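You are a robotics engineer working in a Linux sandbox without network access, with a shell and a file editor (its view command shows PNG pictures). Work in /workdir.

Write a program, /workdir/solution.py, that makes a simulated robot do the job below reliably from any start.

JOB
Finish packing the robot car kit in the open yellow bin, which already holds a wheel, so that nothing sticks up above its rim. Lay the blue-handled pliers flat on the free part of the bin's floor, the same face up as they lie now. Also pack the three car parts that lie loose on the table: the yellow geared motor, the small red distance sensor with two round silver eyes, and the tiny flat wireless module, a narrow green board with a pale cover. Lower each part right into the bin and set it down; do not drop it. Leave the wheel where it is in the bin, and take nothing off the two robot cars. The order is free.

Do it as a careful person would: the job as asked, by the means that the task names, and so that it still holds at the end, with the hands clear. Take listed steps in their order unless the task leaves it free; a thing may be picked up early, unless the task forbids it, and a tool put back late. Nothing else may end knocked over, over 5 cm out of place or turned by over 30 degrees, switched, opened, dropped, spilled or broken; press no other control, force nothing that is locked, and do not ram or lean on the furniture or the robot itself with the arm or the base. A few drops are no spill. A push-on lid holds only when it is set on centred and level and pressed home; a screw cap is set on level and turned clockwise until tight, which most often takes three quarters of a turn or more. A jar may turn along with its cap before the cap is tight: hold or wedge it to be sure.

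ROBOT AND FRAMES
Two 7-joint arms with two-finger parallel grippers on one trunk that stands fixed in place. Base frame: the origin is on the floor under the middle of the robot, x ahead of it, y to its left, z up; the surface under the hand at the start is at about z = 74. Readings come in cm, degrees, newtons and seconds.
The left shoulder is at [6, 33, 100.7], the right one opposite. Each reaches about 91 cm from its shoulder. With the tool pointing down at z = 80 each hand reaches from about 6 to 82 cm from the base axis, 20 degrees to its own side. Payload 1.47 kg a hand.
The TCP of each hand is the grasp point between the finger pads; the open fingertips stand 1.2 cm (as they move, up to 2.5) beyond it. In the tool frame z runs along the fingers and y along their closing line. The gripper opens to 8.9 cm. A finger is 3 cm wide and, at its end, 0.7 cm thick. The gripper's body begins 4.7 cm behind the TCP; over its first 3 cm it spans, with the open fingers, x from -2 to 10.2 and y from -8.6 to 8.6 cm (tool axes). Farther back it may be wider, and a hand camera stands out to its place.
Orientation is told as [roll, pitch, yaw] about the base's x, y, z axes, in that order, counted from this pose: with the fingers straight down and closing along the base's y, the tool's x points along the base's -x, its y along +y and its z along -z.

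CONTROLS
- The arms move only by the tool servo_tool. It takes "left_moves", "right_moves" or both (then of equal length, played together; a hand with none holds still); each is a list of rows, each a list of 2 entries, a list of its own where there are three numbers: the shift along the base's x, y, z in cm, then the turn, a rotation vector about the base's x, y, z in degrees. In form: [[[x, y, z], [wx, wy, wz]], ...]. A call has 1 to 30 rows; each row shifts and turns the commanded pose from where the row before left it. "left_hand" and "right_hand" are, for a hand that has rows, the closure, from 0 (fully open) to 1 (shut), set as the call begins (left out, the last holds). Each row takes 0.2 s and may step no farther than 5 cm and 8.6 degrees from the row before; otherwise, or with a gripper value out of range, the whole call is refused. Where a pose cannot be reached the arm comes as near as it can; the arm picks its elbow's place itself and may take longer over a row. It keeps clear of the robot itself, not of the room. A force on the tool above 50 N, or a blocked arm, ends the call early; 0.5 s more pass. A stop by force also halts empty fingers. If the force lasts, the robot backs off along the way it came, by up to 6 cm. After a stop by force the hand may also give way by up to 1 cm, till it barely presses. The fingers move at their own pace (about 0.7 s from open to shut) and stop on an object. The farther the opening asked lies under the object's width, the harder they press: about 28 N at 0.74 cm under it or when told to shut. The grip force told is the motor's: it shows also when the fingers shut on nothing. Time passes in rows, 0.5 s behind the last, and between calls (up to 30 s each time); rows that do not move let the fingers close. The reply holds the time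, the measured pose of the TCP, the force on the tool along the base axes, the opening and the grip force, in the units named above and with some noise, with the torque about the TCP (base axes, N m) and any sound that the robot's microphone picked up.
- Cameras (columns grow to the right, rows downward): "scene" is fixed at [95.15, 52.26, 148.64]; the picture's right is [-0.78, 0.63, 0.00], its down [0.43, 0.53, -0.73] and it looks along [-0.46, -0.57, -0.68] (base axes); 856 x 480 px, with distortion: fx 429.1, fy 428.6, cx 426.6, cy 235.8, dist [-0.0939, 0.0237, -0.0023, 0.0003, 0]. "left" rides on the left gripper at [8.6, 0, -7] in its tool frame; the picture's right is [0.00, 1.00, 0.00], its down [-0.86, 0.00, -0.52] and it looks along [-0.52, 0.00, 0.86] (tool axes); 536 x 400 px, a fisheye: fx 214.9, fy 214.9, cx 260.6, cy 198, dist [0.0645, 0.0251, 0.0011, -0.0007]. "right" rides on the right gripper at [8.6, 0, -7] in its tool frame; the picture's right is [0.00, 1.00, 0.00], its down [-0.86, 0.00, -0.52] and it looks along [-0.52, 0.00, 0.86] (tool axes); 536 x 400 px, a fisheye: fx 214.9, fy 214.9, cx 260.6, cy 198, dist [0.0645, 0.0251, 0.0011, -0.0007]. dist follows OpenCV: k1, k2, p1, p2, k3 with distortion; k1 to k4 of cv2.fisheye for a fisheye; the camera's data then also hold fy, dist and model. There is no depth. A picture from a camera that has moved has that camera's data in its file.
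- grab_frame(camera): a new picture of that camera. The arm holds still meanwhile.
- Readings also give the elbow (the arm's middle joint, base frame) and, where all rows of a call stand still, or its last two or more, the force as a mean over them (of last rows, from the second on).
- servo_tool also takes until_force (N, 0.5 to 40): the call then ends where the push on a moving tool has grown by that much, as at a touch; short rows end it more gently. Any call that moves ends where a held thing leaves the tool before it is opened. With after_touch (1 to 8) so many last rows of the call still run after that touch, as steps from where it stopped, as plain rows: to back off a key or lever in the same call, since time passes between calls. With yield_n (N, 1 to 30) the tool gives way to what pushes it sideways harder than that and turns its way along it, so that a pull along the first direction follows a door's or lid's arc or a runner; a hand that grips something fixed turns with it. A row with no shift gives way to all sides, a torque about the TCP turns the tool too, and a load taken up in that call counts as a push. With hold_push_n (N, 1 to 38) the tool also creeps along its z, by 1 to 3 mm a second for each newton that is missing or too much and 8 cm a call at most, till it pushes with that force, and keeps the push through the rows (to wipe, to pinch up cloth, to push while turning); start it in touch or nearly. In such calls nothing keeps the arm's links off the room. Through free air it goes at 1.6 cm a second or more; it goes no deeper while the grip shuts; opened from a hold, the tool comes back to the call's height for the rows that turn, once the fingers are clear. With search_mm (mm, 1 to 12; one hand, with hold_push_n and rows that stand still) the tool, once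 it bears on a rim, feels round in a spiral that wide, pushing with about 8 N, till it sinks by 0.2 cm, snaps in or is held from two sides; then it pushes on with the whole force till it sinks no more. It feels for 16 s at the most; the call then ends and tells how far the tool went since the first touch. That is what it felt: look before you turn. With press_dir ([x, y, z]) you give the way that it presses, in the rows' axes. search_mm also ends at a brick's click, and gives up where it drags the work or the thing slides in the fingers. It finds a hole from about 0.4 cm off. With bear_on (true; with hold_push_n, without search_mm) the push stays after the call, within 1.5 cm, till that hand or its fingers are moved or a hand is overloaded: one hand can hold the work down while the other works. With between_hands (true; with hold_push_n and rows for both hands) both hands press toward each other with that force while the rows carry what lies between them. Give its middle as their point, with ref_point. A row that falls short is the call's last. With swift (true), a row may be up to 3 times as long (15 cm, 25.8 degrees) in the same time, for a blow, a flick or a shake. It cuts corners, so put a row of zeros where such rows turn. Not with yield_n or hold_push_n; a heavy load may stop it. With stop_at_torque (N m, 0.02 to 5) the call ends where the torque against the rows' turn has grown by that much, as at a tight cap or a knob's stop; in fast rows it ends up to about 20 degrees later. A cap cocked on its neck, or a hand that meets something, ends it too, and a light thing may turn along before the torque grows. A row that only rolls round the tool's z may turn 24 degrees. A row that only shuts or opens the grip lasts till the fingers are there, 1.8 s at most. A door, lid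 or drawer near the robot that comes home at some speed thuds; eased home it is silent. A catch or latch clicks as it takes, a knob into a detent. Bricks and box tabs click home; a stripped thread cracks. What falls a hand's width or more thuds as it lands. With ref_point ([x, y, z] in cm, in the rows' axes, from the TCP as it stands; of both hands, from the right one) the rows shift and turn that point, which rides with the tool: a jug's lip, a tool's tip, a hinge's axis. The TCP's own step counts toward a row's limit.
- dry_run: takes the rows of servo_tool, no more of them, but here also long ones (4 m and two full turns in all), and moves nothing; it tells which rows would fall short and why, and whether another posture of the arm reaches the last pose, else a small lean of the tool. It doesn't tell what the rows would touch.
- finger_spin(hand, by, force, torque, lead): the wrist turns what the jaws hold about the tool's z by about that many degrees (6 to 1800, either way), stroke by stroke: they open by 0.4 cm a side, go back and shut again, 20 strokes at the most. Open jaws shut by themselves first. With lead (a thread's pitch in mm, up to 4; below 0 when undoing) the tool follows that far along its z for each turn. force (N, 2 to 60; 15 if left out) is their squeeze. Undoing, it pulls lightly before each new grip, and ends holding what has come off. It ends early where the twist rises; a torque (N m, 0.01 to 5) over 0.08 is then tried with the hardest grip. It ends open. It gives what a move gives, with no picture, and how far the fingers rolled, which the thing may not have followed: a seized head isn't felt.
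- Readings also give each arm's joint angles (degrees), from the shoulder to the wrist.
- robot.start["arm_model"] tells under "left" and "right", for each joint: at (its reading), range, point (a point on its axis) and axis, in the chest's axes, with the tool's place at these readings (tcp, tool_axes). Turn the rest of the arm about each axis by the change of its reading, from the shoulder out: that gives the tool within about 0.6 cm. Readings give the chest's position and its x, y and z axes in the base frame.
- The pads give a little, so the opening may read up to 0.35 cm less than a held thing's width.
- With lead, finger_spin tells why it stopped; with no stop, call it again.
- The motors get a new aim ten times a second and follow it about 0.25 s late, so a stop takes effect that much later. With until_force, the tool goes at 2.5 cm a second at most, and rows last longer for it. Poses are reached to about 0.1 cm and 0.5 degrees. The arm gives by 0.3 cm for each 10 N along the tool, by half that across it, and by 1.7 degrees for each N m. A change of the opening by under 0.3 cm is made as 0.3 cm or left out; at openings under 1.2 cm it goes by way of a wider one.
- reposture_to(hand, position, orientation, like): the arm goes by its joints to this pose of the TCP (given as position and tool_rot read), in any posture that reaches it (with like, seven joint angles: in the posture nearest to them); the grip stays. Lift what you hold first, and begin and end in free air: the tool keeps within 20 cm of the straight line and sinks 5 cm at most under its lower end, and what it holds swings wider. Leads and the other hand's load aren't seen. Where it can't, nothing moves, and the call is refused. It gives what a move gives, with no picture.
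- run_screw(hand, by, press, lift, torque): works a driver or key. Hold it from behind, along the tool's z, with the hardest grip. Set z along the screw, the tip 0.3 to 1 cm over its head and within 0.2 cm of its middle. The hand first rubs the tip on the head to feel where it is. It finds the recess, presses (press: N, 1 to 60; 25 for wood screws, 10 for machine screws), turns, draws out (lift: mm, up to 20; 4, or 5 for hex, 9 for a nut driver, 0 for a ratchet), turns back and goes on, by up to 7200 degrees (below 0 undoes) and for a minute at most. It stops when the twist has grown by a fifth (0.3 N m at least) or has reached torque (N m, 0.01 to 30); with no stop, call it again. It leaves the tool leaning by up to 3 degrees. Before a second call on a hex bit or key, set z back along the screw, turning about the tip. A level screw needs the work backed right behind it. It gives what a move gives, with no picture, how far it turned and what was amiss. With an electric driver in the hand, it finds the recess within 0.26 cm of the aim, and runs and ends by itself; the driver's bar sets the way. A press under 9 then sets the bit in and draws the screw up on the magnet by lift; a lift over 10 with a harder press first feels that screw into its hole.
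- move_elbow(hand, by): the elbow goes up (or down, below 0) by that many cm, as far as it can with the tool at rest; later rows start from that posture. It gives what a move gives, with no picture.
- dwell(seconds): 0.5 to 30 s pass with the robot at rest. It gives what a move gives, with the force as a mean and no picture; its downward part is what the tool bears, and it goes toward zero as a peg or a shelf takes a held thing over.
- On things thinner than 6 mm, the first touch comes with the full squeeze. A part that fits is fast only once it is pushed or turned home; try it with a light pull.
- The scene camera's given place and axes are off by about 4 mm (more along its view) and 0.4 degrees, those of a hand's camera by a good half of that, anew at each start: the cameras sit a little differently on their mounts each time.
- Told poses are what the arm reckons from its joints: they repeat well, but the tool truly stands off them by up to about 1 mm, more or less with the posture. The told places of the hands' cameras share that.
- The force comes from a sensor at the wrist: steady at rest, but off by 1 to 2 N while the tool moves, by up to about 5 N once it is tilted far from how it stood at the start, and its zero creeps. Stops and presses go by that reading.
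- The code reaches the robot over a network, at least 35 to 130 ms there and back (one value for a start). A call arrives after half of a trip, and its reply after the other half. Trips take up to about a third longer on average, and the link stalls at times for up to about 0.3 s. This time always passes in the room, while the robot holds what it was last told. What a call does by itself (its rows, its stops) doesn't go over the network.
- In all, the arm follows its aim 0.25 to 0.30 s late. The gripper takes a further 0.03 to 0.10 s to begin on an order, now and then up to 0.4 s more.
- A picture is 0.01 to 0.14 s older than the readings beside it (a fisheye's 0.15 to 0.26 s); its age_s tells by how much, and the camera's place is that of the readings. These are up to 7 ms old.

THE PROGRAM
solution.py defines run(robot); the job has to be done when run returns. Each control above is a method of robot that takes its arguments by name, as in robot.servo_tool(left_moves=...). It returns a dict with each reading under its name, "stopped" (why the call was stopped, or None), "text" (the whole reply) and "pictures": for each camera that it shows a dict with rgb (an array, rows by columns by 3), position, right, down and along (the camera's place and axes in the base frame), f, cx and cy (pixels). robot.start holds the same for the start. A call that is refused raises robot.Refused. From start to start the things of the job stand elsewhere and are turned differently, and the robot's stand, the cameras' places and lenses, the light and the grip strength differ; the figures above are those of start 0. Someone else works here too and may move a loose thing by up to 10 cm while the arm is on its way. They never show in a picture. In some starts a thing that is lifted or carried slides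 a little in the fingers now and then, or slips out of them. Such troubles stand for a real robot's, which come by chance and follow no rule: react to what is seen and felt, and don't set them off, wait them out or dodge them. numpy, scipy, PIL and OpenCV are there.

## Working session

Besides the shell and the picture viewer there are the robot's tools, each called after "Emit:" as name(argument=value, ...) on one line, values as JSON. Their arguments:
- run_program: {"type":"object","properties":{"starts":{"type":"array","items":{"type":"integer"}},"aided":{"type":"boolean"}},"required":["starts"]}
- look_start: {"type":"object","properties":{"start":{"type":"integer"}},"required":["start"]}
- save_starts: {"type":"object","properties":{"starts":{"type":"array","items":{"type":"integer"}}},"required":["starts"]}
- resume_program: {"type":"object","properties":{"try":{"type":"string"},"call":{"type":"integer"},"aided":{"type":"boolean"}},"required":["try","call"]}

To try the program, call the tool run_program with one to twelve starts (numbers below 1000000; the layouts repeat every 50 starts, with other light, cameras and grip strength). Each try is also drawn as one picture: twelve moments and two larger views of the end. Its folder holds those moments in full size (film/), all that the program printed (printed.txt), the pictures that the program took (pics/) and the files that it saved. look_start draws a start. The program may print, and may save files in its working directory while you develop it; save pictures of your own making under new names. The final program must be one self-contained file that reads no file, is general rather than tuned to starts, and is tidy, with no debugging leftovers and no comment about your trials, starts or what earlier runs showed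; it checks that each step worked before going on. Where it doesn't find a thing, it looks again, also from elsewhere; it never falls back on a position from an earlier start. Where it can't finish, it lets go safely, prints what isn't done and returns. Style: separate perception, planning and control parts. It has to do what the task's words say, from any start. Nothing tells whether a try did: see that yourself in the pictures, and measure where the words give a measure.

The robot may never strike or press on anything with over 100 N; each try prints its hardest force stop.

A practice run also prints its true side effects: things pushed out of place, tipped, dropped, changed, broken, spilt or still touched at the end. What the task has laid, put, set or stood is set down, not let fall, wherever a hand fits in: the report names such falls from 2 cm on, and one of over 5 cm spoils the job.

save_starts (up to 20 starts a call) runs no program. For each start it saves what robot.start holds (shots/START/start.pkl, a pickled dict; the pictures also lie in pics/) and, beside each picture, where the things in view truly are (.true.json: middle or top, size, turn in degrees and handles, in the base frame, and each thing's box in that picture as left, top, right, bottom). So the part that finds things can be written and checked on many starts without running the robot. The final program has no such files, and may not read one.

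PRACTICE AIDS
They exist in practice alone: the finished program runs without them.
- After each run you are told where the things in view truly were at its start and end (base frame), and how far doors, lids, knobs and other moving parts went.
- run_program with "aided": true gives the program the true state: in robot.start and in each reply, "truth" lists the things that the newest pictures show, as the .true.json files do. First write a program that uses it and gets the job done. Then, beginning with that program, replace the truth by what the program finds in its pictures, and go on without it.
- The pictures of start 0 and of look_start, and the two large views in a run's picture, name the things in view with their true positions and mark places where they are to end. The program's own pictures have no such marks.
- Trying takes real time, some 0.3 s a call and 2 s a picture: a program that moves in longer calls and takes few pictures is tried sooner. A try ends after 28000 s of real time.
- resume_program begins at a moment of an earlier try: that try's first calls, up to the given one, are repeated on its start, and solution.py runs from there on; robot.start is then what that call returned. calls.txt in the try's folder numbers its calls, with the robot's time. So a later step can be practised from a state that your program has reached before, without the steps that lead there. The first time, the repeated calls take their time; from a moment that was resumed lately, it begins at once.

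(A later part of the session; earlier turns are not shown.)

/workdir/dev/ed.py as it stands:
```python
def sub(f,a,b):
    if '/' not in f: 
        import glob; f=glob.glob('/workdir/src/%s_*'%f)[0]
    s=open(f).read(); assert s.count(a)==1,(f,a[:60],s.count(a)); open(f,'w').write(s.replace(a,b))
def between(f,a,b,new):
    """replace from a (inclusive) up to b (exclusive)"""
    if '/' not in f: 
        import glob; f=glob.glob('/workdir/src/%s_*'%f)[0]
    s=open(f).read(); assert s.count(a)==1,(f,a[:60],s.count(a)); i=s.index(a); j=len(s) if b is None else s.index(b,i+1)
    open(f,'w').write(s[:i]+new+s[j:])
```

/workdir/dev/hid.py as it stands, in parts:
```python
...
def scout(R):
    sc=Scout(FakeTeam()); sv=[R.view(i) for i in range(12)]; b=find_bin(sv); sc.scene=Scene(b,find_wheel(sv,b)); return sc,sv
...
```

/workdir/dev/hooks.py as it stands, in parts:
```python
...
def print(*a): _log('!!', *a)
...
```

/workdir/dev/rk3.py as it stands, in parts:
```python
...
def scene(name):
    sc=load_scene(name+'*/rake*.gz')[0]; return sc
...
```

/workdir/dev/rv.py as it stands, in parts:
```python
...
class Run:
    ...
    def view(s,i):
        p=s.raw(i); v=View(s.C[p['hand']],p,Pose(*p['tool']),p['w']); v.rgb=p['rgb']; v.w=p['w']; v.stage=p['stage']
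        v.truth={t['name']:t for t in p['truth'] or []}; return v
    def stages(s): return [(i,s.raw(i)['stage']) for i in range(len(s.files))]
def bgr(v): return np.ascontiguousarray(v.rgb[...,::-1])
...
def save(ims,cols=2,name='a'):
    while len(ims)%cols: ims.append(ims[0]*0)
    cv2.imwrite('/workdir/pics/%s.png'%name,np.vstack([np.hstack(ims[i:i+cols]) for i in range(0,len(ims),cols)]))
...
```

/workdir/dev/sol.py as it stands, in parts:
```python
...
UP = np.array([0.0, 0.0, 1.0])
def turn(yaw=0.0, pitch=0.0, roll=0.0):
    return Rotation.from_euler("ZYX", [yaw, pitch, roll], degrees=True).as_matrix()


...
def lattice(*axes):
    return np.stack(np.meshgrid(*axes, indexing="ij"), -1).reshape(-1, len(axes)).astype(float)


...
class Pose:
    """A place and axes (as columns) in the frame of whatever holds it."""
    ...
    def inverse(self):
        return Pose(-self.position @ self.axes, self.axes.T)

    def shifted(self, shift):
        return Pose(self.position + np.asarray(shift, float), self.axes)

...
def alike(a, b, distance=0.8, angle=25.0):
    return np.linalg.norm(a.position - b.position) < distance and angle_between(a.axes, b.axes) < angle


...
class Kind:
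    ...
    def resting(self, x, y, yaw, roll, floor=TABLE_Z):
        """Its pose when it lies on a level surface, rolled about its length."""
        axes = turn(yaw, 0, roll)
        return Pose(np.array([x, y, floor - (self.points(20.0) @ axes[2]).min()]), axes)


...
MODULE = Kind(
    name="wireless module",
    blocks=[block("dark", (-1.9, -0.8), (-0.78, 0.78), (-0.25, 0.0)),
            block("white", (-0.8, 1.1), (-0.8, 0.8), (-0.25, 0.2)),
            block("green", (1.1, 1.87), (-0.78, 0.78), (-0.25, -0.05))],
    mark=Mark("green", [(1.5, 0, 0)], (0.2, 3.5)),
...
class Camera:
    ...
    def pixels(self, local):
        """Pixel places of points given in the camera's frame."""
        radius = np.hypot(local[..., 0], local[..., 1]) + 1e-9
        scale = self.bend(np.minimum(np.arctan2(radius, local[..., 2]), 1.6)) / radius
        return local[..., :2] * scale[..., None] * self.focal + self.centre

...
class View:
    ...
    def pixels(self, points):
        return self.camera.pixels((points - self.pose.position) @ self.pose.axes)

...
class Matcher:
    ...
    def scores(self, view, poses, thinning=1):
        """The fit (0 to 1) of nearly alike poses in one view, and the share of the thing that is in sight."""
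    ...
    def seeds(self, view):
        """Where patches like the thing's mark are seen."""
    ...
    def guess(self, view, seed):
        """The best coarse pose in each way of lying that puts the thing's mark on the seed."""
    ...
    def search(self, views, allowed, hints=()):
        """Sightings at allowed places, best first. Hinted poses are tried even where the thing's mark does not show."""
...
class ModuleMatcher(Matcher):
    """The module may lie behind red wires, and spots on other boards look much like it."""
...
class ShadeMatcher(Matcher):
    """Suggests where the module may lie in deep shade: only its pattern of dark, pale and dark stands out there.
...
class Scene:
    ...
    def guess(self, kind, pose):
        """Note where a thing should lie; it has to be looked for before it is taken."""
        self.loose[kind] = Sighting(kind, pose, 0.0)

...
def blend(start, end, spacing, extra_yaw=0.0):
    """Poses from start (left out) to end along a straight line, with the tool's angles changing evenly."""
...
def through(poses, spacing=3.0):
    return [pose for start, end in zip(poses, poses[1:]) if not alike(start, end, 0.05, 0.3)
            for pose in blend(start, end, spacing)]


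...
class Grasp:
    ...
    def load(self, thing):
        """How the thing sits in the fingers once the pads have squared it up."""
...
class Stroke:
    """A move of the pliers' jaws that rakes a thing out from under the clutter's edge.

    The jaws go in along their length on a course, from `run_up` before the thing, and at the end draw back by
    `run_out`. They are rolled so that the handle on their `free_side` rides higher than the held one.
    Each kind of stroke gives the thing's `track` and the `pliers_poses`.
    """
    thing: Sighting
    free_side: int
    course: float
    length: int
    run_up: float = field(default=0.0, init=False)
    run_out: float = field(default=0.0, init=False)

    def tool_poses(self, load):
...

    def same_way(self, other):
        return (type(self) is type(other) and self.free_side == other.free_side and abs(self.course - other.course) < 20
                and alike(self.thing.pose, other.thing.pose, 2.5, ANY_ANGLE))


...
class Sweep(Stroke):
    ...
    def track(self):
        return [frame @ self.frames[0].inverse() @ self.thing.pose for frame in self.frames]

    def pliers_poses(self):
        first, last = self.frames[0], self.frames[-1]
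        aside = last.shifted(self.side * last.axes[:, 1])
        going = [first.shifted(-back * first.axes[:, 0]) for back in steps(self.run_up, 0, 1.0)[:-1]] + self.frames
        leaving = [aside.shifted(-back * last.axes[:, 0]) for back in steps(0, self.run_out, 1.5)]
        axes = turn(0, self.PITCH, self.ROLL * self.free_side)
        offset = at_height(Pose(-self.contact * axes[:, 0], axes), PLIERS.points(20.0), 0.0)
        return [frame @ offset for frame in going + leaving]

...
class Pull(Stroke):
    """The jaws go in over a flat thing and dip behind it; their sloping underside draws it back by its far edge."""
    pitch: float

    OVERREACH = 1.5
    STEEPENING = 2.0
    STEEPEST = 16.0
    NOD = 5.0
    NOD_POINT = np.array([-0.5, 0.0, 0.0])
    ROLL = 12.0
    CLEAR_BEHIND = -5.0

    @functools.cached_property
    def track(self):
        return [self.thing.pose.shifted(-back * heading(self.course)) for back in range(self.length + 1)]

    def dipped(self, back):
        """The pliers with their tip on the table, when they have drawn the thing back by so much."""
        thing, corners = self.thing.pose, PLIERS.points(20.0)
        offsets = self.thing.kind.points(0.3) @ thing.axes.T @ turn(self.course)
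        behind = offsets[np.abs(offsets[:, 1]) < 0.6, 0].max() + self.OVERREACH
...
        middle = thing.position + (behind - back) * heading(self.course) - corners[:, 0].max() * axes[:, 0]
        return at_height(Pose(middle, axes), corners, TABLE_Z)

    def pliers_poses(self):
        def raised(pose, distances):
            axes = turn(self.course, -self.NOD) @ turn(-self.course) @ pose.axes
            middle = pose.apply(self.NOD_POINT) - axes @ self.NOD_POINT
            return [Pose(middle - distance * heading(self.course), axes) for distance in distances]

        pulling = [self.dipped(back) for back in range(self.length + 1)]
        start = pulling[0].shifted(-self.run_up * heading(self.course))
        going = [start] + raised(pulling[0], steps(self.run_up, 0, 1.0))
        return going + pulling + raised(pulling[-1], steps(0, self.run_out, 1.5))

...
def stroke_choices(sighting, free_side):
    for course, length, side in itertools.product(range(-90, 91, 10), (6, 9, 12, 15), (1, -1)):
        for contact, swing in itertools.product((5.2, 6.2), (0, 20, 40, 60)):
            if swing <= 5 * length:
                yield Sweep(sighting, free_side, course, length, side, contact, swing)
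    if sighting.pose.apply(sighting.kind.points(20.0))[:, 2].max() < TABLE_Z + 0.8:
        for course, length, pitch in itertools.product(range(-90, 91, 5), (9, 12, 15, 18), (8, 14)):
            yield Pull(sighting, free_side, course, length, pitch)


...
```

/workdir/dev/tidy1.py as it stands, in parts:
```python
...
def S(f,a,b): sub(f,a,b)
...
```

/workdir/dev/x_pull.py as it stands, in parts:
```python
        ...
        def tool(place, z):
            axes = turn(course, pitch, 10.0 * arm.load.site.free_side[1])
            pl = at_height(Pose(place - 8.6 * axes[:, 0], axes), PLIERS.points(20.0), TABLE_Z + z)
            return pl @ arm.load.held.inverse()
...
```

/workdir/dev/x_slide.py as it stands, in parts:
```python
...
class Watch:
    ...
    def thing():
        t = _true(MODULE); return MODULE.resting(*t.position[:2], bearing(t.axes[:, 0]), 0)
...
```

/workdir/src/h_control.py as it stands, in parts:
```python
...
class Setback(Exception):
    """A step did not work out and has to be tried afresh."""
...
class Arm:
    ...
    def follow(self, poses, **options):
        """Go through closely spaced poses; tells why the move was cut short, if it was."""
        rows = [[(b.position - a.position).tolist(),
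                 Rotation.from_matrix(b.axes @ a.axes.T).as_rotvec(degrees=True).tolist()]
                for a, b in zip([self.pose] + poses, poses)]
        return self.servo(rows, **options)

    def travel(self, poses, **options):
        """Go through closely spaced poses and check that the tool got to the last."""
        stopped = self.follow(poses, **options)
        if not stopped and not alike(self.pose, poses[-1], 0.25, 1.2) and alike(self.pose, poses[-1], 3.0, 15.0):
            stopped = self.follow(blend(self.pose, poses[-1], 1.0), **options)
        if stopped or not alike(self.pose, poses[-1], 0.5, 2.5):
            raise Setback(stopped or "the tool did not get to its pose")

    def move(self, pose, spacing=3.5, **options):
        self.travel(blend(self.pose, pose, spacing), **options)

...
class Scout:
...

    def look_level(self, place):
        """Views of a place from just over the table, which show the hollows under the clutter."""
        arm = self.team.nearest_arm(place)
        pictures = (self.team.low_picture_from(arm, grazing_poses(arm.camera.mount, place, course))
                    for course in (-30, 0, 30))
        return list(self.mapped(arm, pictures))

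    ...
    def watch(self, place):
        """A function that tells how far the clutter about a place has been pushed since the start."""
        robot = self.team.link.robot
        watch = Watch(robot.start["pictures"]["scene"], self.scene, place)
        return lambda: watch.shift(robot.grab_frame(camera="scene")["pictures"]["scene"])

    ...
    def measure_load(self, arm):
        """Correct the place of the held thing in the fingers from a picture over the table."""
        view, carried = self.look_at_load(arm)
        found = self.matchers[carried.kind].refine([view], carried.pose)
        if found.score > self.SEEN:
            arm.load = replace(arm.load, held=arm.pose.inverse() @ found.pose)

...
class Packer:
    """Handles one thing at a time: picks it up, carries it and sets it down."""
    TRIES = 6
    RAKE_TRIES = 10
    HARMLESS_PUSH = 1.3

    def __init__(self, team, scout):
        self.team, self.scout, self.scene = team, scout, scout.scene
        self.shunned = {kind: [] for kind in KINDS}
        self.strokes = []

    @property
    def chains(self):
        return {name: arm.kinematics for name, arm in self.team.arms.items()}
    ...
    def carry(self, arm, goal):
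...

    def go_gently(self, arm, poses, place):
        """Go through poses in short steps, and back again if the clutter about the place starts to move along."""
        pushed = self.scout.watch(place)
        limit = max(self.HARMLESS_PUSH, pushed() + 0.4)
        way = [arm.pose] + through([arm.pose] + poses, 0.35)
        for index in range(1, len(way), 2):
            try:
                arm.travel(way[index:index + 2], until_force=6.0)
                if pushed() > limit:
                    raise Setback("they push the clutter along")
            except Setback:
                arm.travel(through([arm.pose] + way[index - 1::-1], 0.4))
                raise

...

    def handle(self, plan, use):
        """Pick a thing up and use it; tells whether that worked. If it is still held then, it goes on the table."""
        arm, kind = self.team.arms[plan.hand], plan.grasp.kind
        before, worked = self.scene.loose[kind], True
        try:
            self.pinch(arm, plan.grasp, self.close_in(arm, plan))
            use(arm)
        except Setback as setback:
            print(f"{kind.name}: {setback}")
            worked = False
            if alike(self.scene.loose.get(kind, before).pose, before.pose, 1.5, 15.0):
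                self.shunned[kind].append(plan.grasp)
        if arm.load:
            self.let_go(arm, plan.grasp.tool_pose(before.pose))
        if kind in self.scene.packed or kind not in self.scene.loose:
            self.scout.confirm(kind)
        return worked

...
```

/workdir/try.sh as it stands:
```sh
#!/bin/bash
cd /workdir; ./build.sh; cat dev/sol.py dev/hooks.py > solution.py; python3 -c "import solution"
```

View /workdir/pics/a.png

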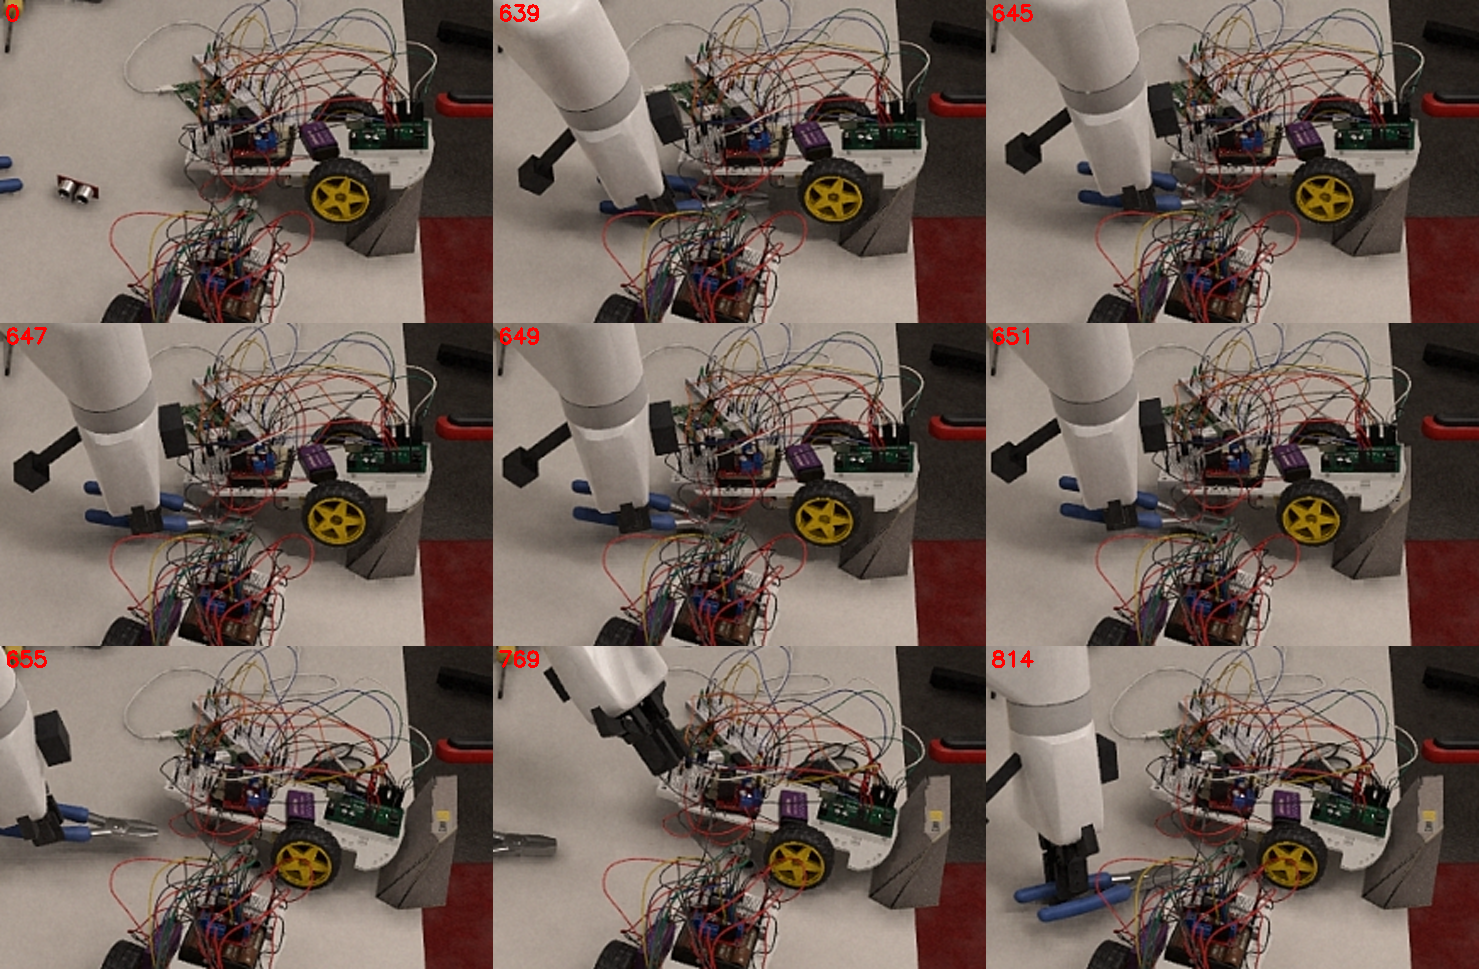

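View /workdir/pics/b.png

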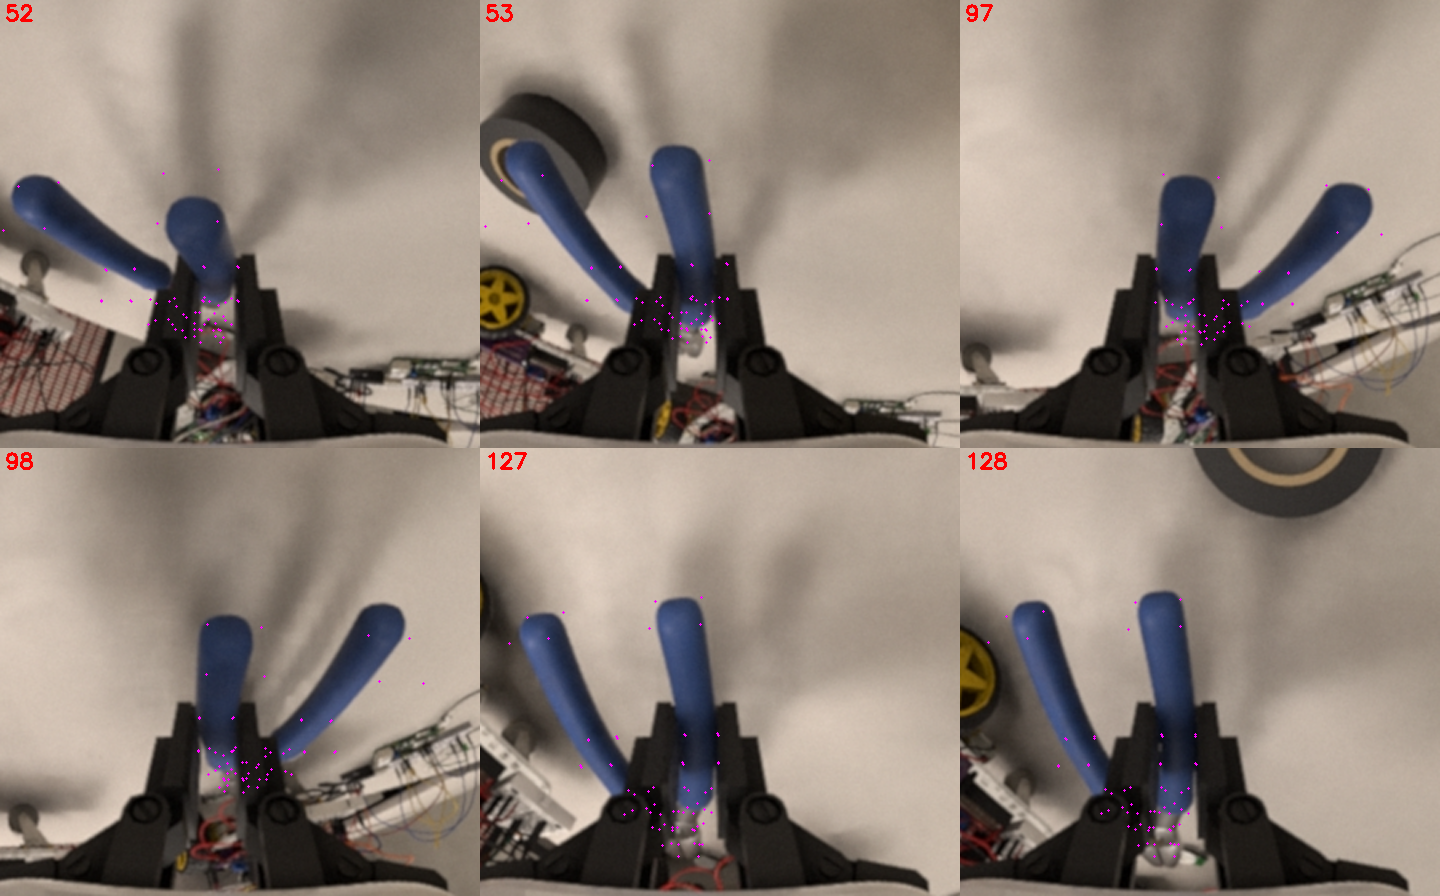

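```bash
cd /workdir/runs; for f in 05[4-9]*/log.txt 06[0-3]*/log.txt 06[89]*/log.txt 07[01]*/log.txt; do python3 - "$f" <<'E'
import sys,re
L=open(sys.argv[1]).read().split('\n'); r=None
for l in L:
    if 'RAKE' in l: r=l.split('RAKE')[1][:70]
    if ' pushes [' in l: p=l.split('pushes')[1]
    m=re.search(r'car moved max (\S+) end (\S+)',l)
    if m and float(m.group(1))>0.15: print(sys.argv[1][:13],r,m.groups(),p[:260].replace('. ','').replace('  ',' '))
E
done; grep -c RAKE 05[4-9]*/log.txt 06[0-3]*/log.txt 06[89]*/log.txt 07[01]*/log.txt | grep -v ":0" | tr '\n' ' '
```

```text
056_start137/  r u-5 tilt 40 Pull [-25, 18, 13, 18, 6] from [85.1  3.7] to [68.8 11. ('0.2', '0.2')  [0 0 0 0 0 0 0 0 0 0 0 0 0 0 0 0 0 0 0 0 0 0 0 0 0 0 0 0 0.2 0.2 0.2 0.2 0.2 0.2 0.2 0.2 0.2 0.2 0.2 0.2 0.2 0.2
056_start337/  r u-5 tilt 40 Pull [-25, 18, 13, 16, 6] from [85.2  4. ] to [68.9 11. ('0.2', '0.1')  [0 0 0 0 0 0 0 0 0 0 0 0 0 0 0 0 0 0 0 0 0 0 0 0 0 0 0.2 0.1 0.1 0.1 0.1 0.1 0.1 0.1 0.1 0.1 0.1 0.1 0.1 0.1 0.1 0.1
057_start137/  r u-5 tilt 40 Pull [-25, 18, 13, 19, 6] from [85.1  3.7] to [68.8 11. ('0.9', '0.9')  [0 0 0 0 0 0 0 0 0 0 0 0 0 0 0 0 0 0 0 0 0 0 0 0 0 0 0 0 0 0.2 0.1 0.3 0.9 0.9 0.9 0.9 0.9 0.9 0.9 0.9 0.9 0.9
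057_start287/  r u-5 tilt 46 Pull [-25, 18, 13, 15, 6] from [85.3  3.5] to [68.9 11. ('0.5', '0.4')  [0 0 0 0 0 0 0 0 0 0 0 0 0 0 0 0 0 0 0 0 0 0 0.1 0.3 0.4 0.5 0.3 0.4 0.4 0.4 0.4 0.4 0.4 0.4 0.4 0.4 0.4 0.4 0.4 0.4 0.4 0.4
057_start337/  r u-5 tilt 41 Pull [-25, 18, 13, 16, 6] from [85.2  4. ] to [68.9 11. ('0.4', '0.4')  [0 0 0 0 0 0 0 0 0 0 0 0 0 0 0 0 0 0 0 0 0 0 0 0 0 0 0.4 0.4 0.4 0.4 0.4 0.4 0.4 0.4 0.4 0.4 0.4 0.4 0.4 0.4 0.4 0.4
060_start47/l  l u-5 tilt 46 Pull [-20, 15, 13, 13, 6] from [87.7 18.3] to [73.7 23. ('1.4', '1.4')  [0 0 0 0 0 0 0 0 0 0 0 0 0 0 0 0 0 0.8 1.4]
060_start47/l  l u-5 tilt 47 Sweep [10, 15, -1, 6.2, 60, 13, 6] from [87.8 18.4] to  ('2.2', '2.2')  [1.4 1.4 1.4 1.4 1.4 1.4 1.4 1.4 1.4 1.4 1.4 1.4 1.4 2.2]
060_start47/l  l u-3 tilt -17 Pull [0, 9, 13, 11, 6] from [87.8 18.5] to [78.8 18.5] ('2.2', '2.2')  [2.2 2.2 2.2 2.2 2.2 2.2 2.2 2.2 2.2 2.2 2.2 2.2 2.2 2.2 2.2 2.2 2.2 2.2 2.2 2.2 2.2 2.2 2.2 2.2 2.2 2.2 2.2 2.2 2.2 2.2 2.2 2.2 2.2 2.2 2.2 2.2 2.2 2.2 2.2 2.2 2.2 2.2
060_start48/l  l u-5 tilt 46 Sweep [10, 15, -1, 6.2, 60, 13, 6] from [82.  24.2] to  ('1.4', '1.1')  [0 0 0 0 0 0 0 0 0 0 0 0.1 0.7 1.4]
061_start48/l  l u-5 tilt 47 Sweep [10, 12, -1, 6.2, 60, 13, 15] from [82.  24.2] to ('1.4', '1.4')  [0 0 0 0 0 0 0 0 0 0 0 0.1 0.8 1.4]
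061_start48/l  l u-3 tilt 41 Pull [-5, 12, 13, 12, 6] from [82.1 24.3] to [70.1 25.3 ('2.2', '2.2')  [1.4 1.4 1.4 1.4 1.4 1.4 1.4 1.4 1.4 1.4 1.4 1.4 1.4 1.4 1.4 1.4 1.5 2.2]
061_start48/l  l u-3 tilt -8 Pull [25, 15, 13, 12, 6] from [82.1 24.2] to [68.5 17.9 ('3.0', '0.7')  [2.2 2.2 2.2 2.2 2.2 2.2 2.2 2.2 2.2 2.2 2.2 2.2 2.2 2 1.9 2.3 3]
061_start48/l  l u-3 tilt 34 Pull [-15, 15, 13, 11, 6] from [82.1 24.2] to [67.6 28. ('1.6', '0.7')  [0.5 0.5 0.5 0.5 0.5 0.5 0.5 0.9 1.6]
061_start90/l  l u-3 tilt -13 Sweep [50, 6, 1, 6.2, 20, 10, 9] from [82.1 16.3] to [ ('2.7', '3.0')  [0 0 0 0 0 0 0 0 0 0 0 0 0 0 2.7]
070_start87/l  r u-5 tilt 45 Pull [-20, 18, 8, 15, 6] from [85.1  4. ] to [68.2 10.2 ('0.8', '0.1')  [0 0 0 0 0 0 0 0 0 0 0 0 0 0 0 0 0 0 0 0 0 0 0 0 0.4 0.8 0.3 0.1 0.1 0.1 0.1 0.1 0.1 0.1 0.1 0.1 0.1 0.1 0.1 0.1 0.1 0.1
070_start90/l  l u-3 tilt -13 Pull [10, 15, 8, 13, 6] from [82.2 16.2] to [67.4 13.6 ('0.4', '0.3')  [0 0 0 0 0 0 0 0 0 0 0 0 0 0 0 0 0 0 0 0 0 0.1 0.3 0.4 0.3 0.3 0.3 0.3 0.3 0.3 0.3 0.3 0.3 0.3 0.3 0.3 0.3 0.3 0.3 0.3 0.3 0.3
070_start97/l  l u-3 tilt -13 Pull [-15, 12, 8, 13, 6] from [87.7 18.5] to [76.1 21. ('0.2', '0.0')  [0 0 0 0 0 0 0 0 0 0 0 0 0 0 0 0 0 0 0 0 0 0.2 0 0 0 0 0 0 0 0 0 0 0 0 0 0 0 0 0 0 0 0.
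071_start147/  l u-3 tilt -23 Pull [-15, 12, 8, 13, 6] from [88.3 18.5] to [76.7 21. ('0.2', '0.1')  [0 0 0 0 0 0 0 0 0 0 0 0 0 0 0 0 0 0 0 0 0 0.2 0.1 0.1 0.1 0.1 0.1 0.1 0.1 0.1 0.1 0.1 0.1 0.1 0.1 0.1 0.1 0.1 0.1 0.1 0.1 0.1
071_start148/  l u-3 tilt -7 Pull [-30, 15, 14, 12, 6] from [82. 24.] to [69.  31.5] ('1.1', '1.1')  [0 0 0 0 0 0 0 0 0 0 0 0 0 0 0 0 0 0 0.5 0.8 1.1 1.1 1.1 1.1 1.1 1.1 1.1 1.1 1.1 1.1 1.1 1.1 1.1 1.1 1.1 1.1 1.1 1.1 1.1 1.1 1.1 1.1
071_start98/l  l u-3 tilt 27 Pull [-10, 12, 14, 13, 6] from [82.1 23.8] to [70.3 25. ('0.5', '0.1')  [0 0 0 0 0 0 0 0 0 0 0 0 0 0 0 0 0 0 0 0.5 0.4 0.1 0.1 0.1 0.1 0.1 0.1 0.1 0.1 0.1 0.1 0.1 0.1 0.1 0.1 0.1 0.1 0.1 0.1 0.1 0.1 0.1
056_start137/log.txt:1 056_start337/log.txt:1 056_start387/log.txt:1 056_start4487/log.txt:1 057_start137/log.txt:1 057_start237/log.txt:1 057_start287/log.txt:1 057_start337/log.txt:1 058_start301/log.txt:1 058_start307/log.txt:1 058_start315/log.txt:1 058_start321/log.txt:1 058_start326/log.txt:2 058_start328/log.txt:2 058_start329/log.txt:2 060_start47/log.txt:3 060_start48/log.txt:4 061_start48/log.txt:4 061_start90/log.txt:1 070_start128/log.txt:1 070_start51/log.txt:1 070_start87/log.txt:1 070_start90/log.txt:1 070_start97/log.txt:2 071_start140/log.txt:5 071_start147/log.txt:2 071_start148/log.txt:1 071_start98/log.txt:1 
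```

```bash
cd /workdir/dev; python3 - <<'E'
from ed import *
sub('g','''    Each kind of stroke gives the thing's `track` and the `pliers_poses`.
''','''    Each kind of stroke gives the thing's `track` and the `pliers_poses`, on request as `low` as they can be.
''')
sub('g','''    def tool_poses(self, load):
        return [pose @ load.held.inverse() for pose in self.pliers_poses()]''','''    def tool_poses(self, load, low=False):
        return [pose @ load.held.inverse() for pose in self.pliers_poses(low)]''')
sub('g','''    def pliers_poses(self):
        first, last''','''    def pliers_poses(self, low=False):
        first, last''')
sub('g','''    """The jaws go in over a flat thing and dip behind it; their sloping underside draws it back by its far edge."""
''','''    """The jaws go in over a flat thing and dip behind it; their sloping underside draws it back by its far edge.

    They grow steeper as they come out, so that they do not ride up on it.
    """
''')
sub('g','''    STEEPEST = 16.0
''','''    FLATTEST = 8.0
    STEEPEST = 16.0
''')
sub('g','def dipped(self, back):','def dipped(self, back, low):')
sub('g','''        axes = turn(self.course, min(self.pitch + self.STEEPENING * back, self.STEEPEST), self.ROLL * self.free_side)
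''','''        pitch = self.FLATTEST if low else min(self.pitch + self.STEEPENING * back, self.STEEPEST)
        axes = turn(self.course, pitch, self.ROLL * self.free_side)
''')
sub('g','''    def pliers_poses(self):
        def raised''','''    def pliers_poses(self, low=False):
        def raised''')
sub('g','self.dipped(back) for','self.dipped(back, low) for')
sub('g','(9, 12, 15, 18), (8, 14))','(9, 12, 15, 18), (Pull.FLATTEST, 14))')
sub('h','''    HARMLESS_PUSH = 1.3
''','''    STIR = 0.2
    HARMLESS_PUSH = 1.3
''')
between('h','    def go_gently(self','    def handle(self','''    def go_gently(self, arm, poses, low_poses, place):
        """Go through poses in short steps, watching the clutter about the place.

        Once it has stirred, the low poses are taken instead. If it moves along all the same, the arm goes back.
        """
        pushed = self.scout.watch(place)
        most, pose = pushed(), arm.pose
        limit = max(self.HARMLESS_PUSH, most + 0.4)
        for index, goals in enumerate(zip(poses, low_poses)):
            try:
                while not alike(pose, goals[most > self.STIR], 0.05, 0.3):
                    pose = blend(pose, goals[most > self.STIR], 0.55)[0]
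                    arm.travel([pose], until_force=6.0)
                    most = max(most, pushed())
                    if most > limit:
                        raise Setback("they push the clutter along")
            except Setback:
                arm.travel(through([arm.pose] + low_poses[:max(index, 1)][::-1], 0.4))
                raise

    def rake(self, arm, stroke):
        """Make a stroke with the held pliers. They give a little in the fingers as their jaws meet the table."""
        self.carry(arm, stroke.tool_poses(arm.load)[0].shifted(UP * 2.5))
        self.scout.measure_load(arm)
        start = stroke.tool_poses(arm.load)[0]
        arm.move(start.shifted(UP * 1.5))
        arm.follow(blend(arm.pose, start.shifted(-0.6 * UP), 0.15), until_force=4.0)
        lift = UP * (arm.pose.position[2] + 0.12 - start.position[2])
        ways = [[tool.shifted(lift) for tool in stroke.tool_poses(arm.load, low)] for low in (False, True)]
        self.strokes.append(stroke)
        self.scene.guess(stroke.thing.kind, stroke.thing.pose)
        try:
            self.go_gently(arm, *ways, stroke.thing.pose.position)
            self.scene.guess(stroke.thing.kind, stroke.track[-1])
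        finally:
            arm.move(arm.pose.shifted(UP * 2.0))

''')
E
cd ..; ./try.sh; awk 'length>120 {print FILENAME": "FNR}' src/*.py; python3 -c "
import numpy as np; print((1,2)[np.float64(1)>0.2])" ; grep -n "look_level\|search_edges\|candid" runs/075_start1047/log.txt; cd dev; python3 - <<'E'
from rv import *
R=Run('075_start1047'); S=R.stages(); true=MODULE.resting(87.3,18.6,-90,0)
ims=[]; SM=ShadeMatcher(); MM=ModuleMatcher(MODULE)
for i,s in S[12:72]:
    v=R.view(i); d=np.linalg.norm(v.pose.position-true.position)
    if d>45: continue
    L=[Pose(true.position+sh,turn(y)@true.axes) for sh in lattice([-.3,0,.3,.6],[-.3,0,.3],[0]) for y in (-8,0,8)]
    a=SM.scores(v,L)[0].max(); b=MM.scores(v,L)[0].max(); seeds=[p for p in SM.seeds(v) if np.linalg.norm((p-true.position)[:2])<3]
    if a>0.35 or b>0.35 or s=='look_level':
        print(i,s,v.pose.position,'shade %.2f mod %.2f'%(a,b),len(seeds))
        q=v.pixels(true.position[None])[0].round().astype(int)
        if 30<q[0]<500 and 25<q[1]<370:
            im=cv2.resize(np.clip(bgr(v)[q[1]-25:q[1]+25,q[0]-30:q[0]+30]*1.6,0,255).astype(np.uint8),None,fx=4,fy=4,interpolation=cv2.INTER_CUBIC); cv2.putText(im,str(i),(5,20),0,0.6,(0,0,255),2); ims.append(im)
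save(ims,6,'a')
E
```

```text
4:[176|107] candidates #29 ['0.41 [48. 19.]', '0.33 [ 57. -41.]', '0.32 [28.  4.]', '0.31 [35. -1.]', '0.31 [18. 15.]', '0.31 [15. 21.]']
5:[265|145] search_edges False #36
6:[288|150] look_level [48. 27.] 1 #37
7:[296|155] look_level [48. 19.] 1 #38
8:[327|170] look_level [53. 11.] 3 #41
9:[360|185] look_level [48.  3.] 3 #44
10:[395|200] look_level [ 50. -13.] 3 #47
11:[418|211] look_level [ 47. -21.] 2 #49
12:[435|221] look_level [ 49. -29.] 2 #51
13:[465|236] look_level [ 25. -37.] 3 #54
14:[465|236] look_level [ 38. -45.] 0 #54
15:[465|236] candidates #54 ['0.68 [ 51. -16.]', '0.67 [42. 20.]', '0.62 [ 49. -44.]', '0.62 [49.  4.]', '0.60 [ 41. -41.]', '0.58 [ 21. -17.]']
20 search [ 84.09  37.06 112.25] shade 0.45 mod 0.09 0
21 search [ 84.08  12.   112.25] shade 0.36 mod 0.00 1
24 search_edges [69.93 30.06 90.92] shade 0.68 mod 0.26 0
25 search_edges [69.97 19.93 90.9 ] shade 0.58 mod 0.33 3
26 search_edges [69.93  9.93 93.89] shade 0.46 mod 0.25 0
27 search_edges [70.    0.05 91.04] shade 0.38 mod 0.11 0
28 search_edges [ 69.97 -10.05  91.15] shade 0.44 mod 0.22 0
30 search_edges [69.83 13.28 90.99] shade 0.47 mod 0.19 1
31 search_edges [63.79 23.02 90.99] shade 0.63 mod 0.31 0
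32 search_edges [72.01 21.42 90.94] shade 0.58 mod 0.35 2
34 search_edges [ 60.4   34.35 103.06] shade 0.55 mod 0.16 0
35 search_edges [50.04 29.43 93.92] shade 0.64 mod 0.22 0
37 look_level [60.6  23.5  84.02] shade 0.69 mod 0.51 0
38 look_level [62.29 16.42 83.98] shade 0.61 mod 0.29 0
39 look_level [60.48 37.54 83.99] shade 0.62 mod 0.16 0
40 look_level [62.04 21.06 84.05] shade 0.65 mod 0.13 0
41 look_level [63.01  6.03 84.02] shade 0.59 mod 0.27 0
42 look_level [62.29 25.46 84.08] shade 0.69 mod 0.27 0
43 look_level [63.03 13.03 83.99] shade 0.61 mod 0.27 0
44 look_level [65.8   2.58 84.08] shade 0.48 mod 0.11 0
45 look_level [66.11  8.52 83.82] shade 0.61 mod 0.25 0
46 look_level [63.05 -3.07 84.  ] shade 0.56 mod 0.27 0
48 look_level [63.02  0.6  84.  ] shade 0.24 mod 0.06 0
49 look_level [ 58.01 -10.99  84.16] shade 0.46 mod 0.26 0
50 look_level [59.01 -3.9  84.03] shade 0.00 mod 0.00 0
55 search_hollows [ 77.68  12.91 103.03] shade 0.40 mod 0.11 1
56 search_hollows [69.07  5.15 90.94] shade 0.47 mod 0.17 0
57 search_hollows [65.94 -5.85 90.91] shade 0.40 mod 0.00 0
58 search_hollows [80.75  6.77 98.  ] shade 0.37 mod 0.00 2
59 search_hollows [75.1   1.51 91.02] shade 0.39 mod 0.02 1
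60 search_hollows [63.99 14.73 93.98] shade 0.58 mod 0.07 2
61 search_hollows [57.81 24.65 93.94] shade 0.62 mod 0.29 0
62 search_hollows [66.14 23.04 90.99] shade 0.70 mod 0.32 2
63 search_hollows [74.34  9.79 93.99] shade 0.41 mod 0.23 2
64 search_hollows [71.86 17.99 90.99] shade 0.46 mod 0.07 2
66 search_hollows [ 71.12 -18.42  91.17] shade 0.43 mod 0.00 0
68 search_hollows [64.45 14.01 93.94] shade 0.59 mod 0.09 3
69 search_hollows [67.56  2.72 91.11] shade 0.50 mod 0.24 0
70 search_hollows [67.65 24.94 90.97] shade 0.69 mod 0.30 1
71 search_hollows [71.99 17.77 91.03] shade 0.44 mod 0.08 2Traceback (most recent call last):
  File "<string>", line 2, in <module>
    import numpy as np; print((1,2)[np.float64(1)>0.2])
                              ~~~~~^^^^^^^^^^^^^^^^^^^
TypeError: tuple indices must be integers or slices, not numpy.bool
```

View /workdir/pics/a.png

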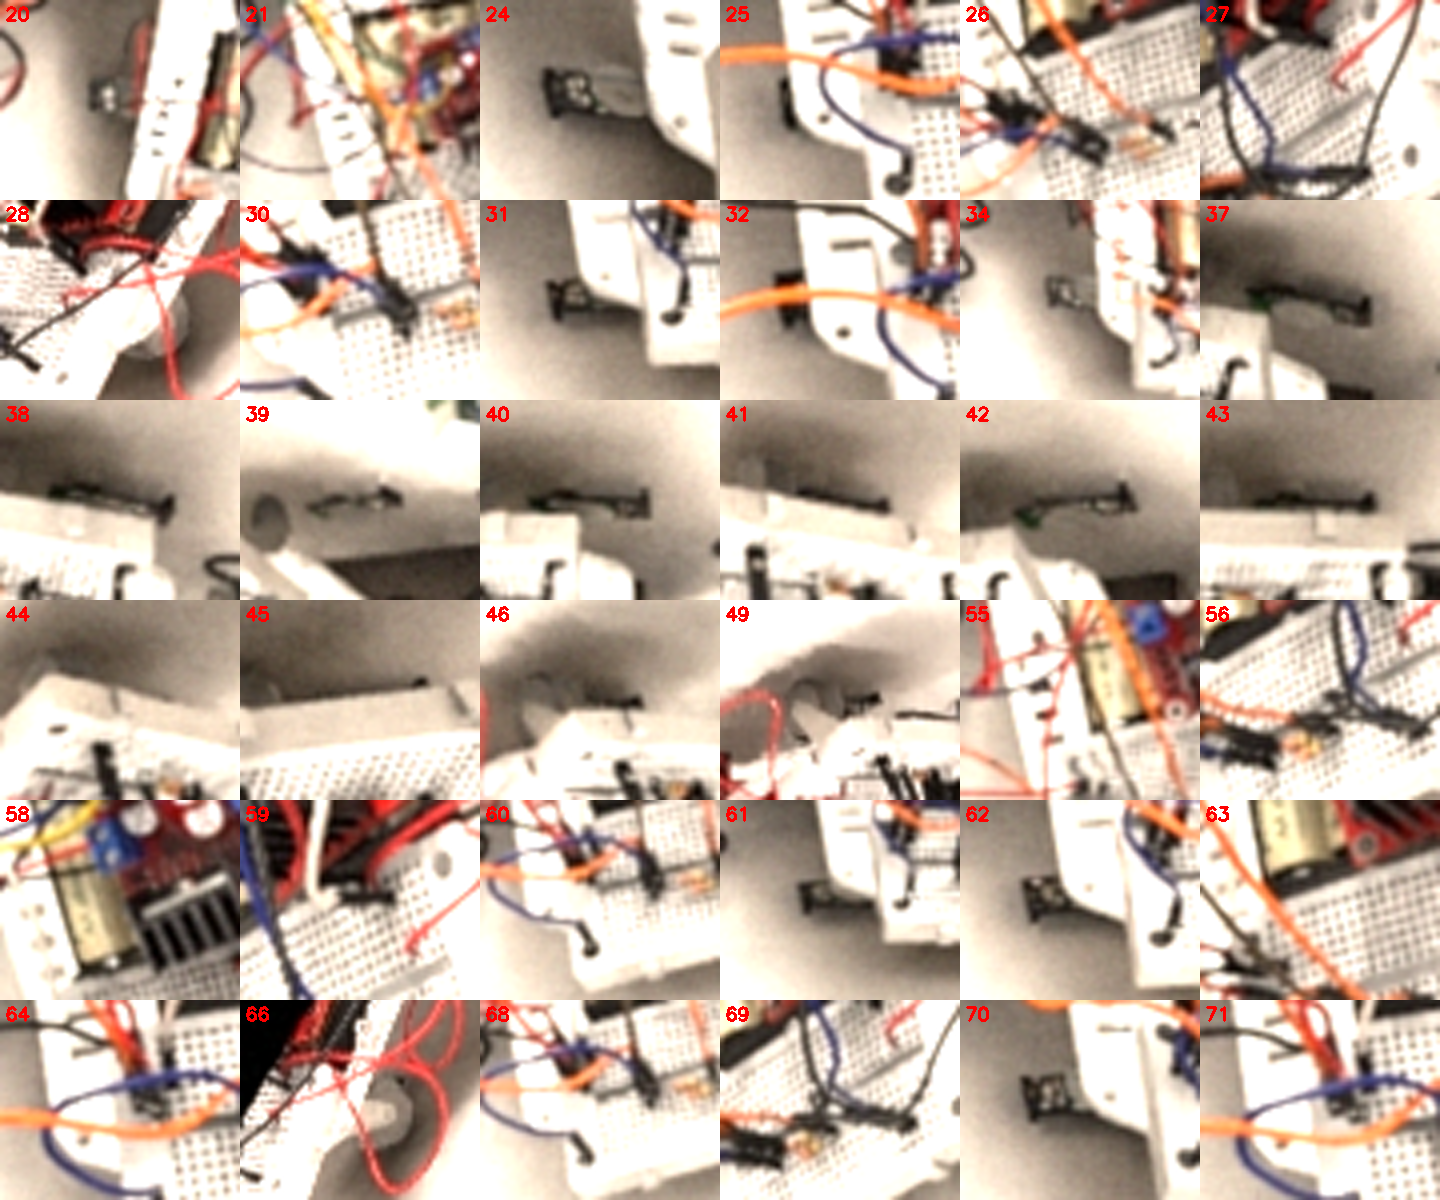

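```bash
cd /workdir && ls && grep -n "go_gently" -A48 src/h_control.py | sed -n 1,140p
```

```text
bak
build.sh
dev
pics
runs
shots
solution.py
src
start0
truth.py
try.sh
590:    def go_gently(self, arm, poses, low_poses, place):
591-        """Go through poses in short steps, watching the clutter about the place.
592-
593-        Once it has stirred, the low poses are taken instead. If it moves along all the same, the arm goes back.
594-        """
595-        pushed = self.scout.watch(place)
596-        most, pose = pushed(), arm.pose
597-        limit = max(self.HARMLESS_PUSH, most + 0.4)
598-        for index, goals in enumerate(zip(poses, low_poses)):
599-            try:
600-                while not alike(pose, goals[most > self.STIR], 0.05, 0.3):
601-                    pose = blend(pose, goals[most > self.STIR], 0.55)[0]
602-                    arm.travel([pose], until_force=6.0)
603-                    most = max(most, pushed())
604-                    if most > limit:
605-                        raise Setback("they push the clutter along")
606-            except Setback:
607-                arm.travel(through([arm.pose] + low_poses[:max(index, 1)][::-1], 0.4))
608-                raise
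609-
610-    def rake(self, arm, stroke):
611-        """Make a stroke with the held pliers. They give a little in the fingers as their jaws meet the table."""
612-        self.carry(arm, stroke.tool_poses(arm.load)[0].shifted(UP * 2.5))
613-        self.scout.measure_load(arm)
614-        start = stroke.tool_poses(arm.load)[0]
615-        arm.move(start.shifted(UP * 1.5))
616-        arm.follow(blend(arm.pose, start.shifted(-0.6 * UP), 0.15), until_force=4.0)
617-        lift = UP * (arm.pose.position[2] + 0.12 - start.position[2])
618-        ways = [[tool.shifted(lift) for tool in stroke.tool_poses(arm.load, low)] for low in (False, True)]
619-        self.strokes.append(stroke)
620-        self.scene.guess(stroke.thing.kind, stroke.thing.pose)
621-        try:
622:            self.go_gently(arm, *ways, stroke.thing.pose.position)
623-            self.scene.guess(stroke.thing.kind, stroke.track[-1])
624-        finally:
625-            arm.move(arm.pose.shifted(UP * 2.0))
626-
627-    def handle(self, plan, use):
628-        """Pick a thing up and use it; tells whether that worked. If it is still held then, it goes on the table."""
629-        arm, kind = self.team.arms[plan.hand], plan.grasp.kind
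630-        before, worked = self.scene.loose[kind], True
631-        try:
632-            self.pinch(arm, plan.grasp, self.close_in(arm, plan))
633-            use(arm)
634-        except Setback as setback:
635-            print(f"{kind.name}: {setback}")
636-            worked = False
637-            if alike(self.scene.loose.get(kind, before).pose, before.pose, 1.5, 15.0):
638-                self.shunned[kind].append(plan.grasp)
639-        if arm.load:
640-            self.let_go(arm, plan.grasp.tool_pose(before.pose))
641-        if kind in self.scene.packed or kind not in self.scene.loose:
642-            self.scout.confirm(kind)
643-        return worked
644-
645-    def take(self, plan):
646-        """One go at a thing, which ends in the bin or at a better place on the table."""
647-        self.handle(plan, lambda arm: plan.target and self.stow(arm, plan))
648-
649-    def pack_neighbours(self, kind):
650-        """Pack the parts that lie near a thing, as far as the hand has room at them."""
651-        place = self.scene.loose[kind].pose.position
652-        for other, sighting in list(self.scene.loose.items()):
653-            if other not in (kind, PLIERS) and np.linalg.norm(sighting.pose.position - place) < 25:
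654-                plan = self.plan(other)
655-                if plan is not None:
656-                    self.take(plan)
657-
658-    def lay_ready(self, pick, course):
659-        """Lay the pliers, shut, about along a course at a place where a pick has room and is within reach."""
660-        def suits(pliers):
661-            return (grasp_room(pick.grasp, pliers, obstacles) > 1.5
662-                    and way_in(self.chains[pick.hand], obstacles, pick.grasp, pliers) is not None)
663-
664-        def lay(arm):
665-            self.put_on_table(arm, [pose @ arm.load.held.inverse() for pose in swung(Pose(place, turn(course)))], suits)
666-
667-        plan = self.plan(PLIERS)
668-        if plan is not None:
669-            place, obstacles = self.scene.loose[PLIERS].pose.position, self.scene.obstacle_field(PLIERS)
670-            self.handle(plan, lay)
```

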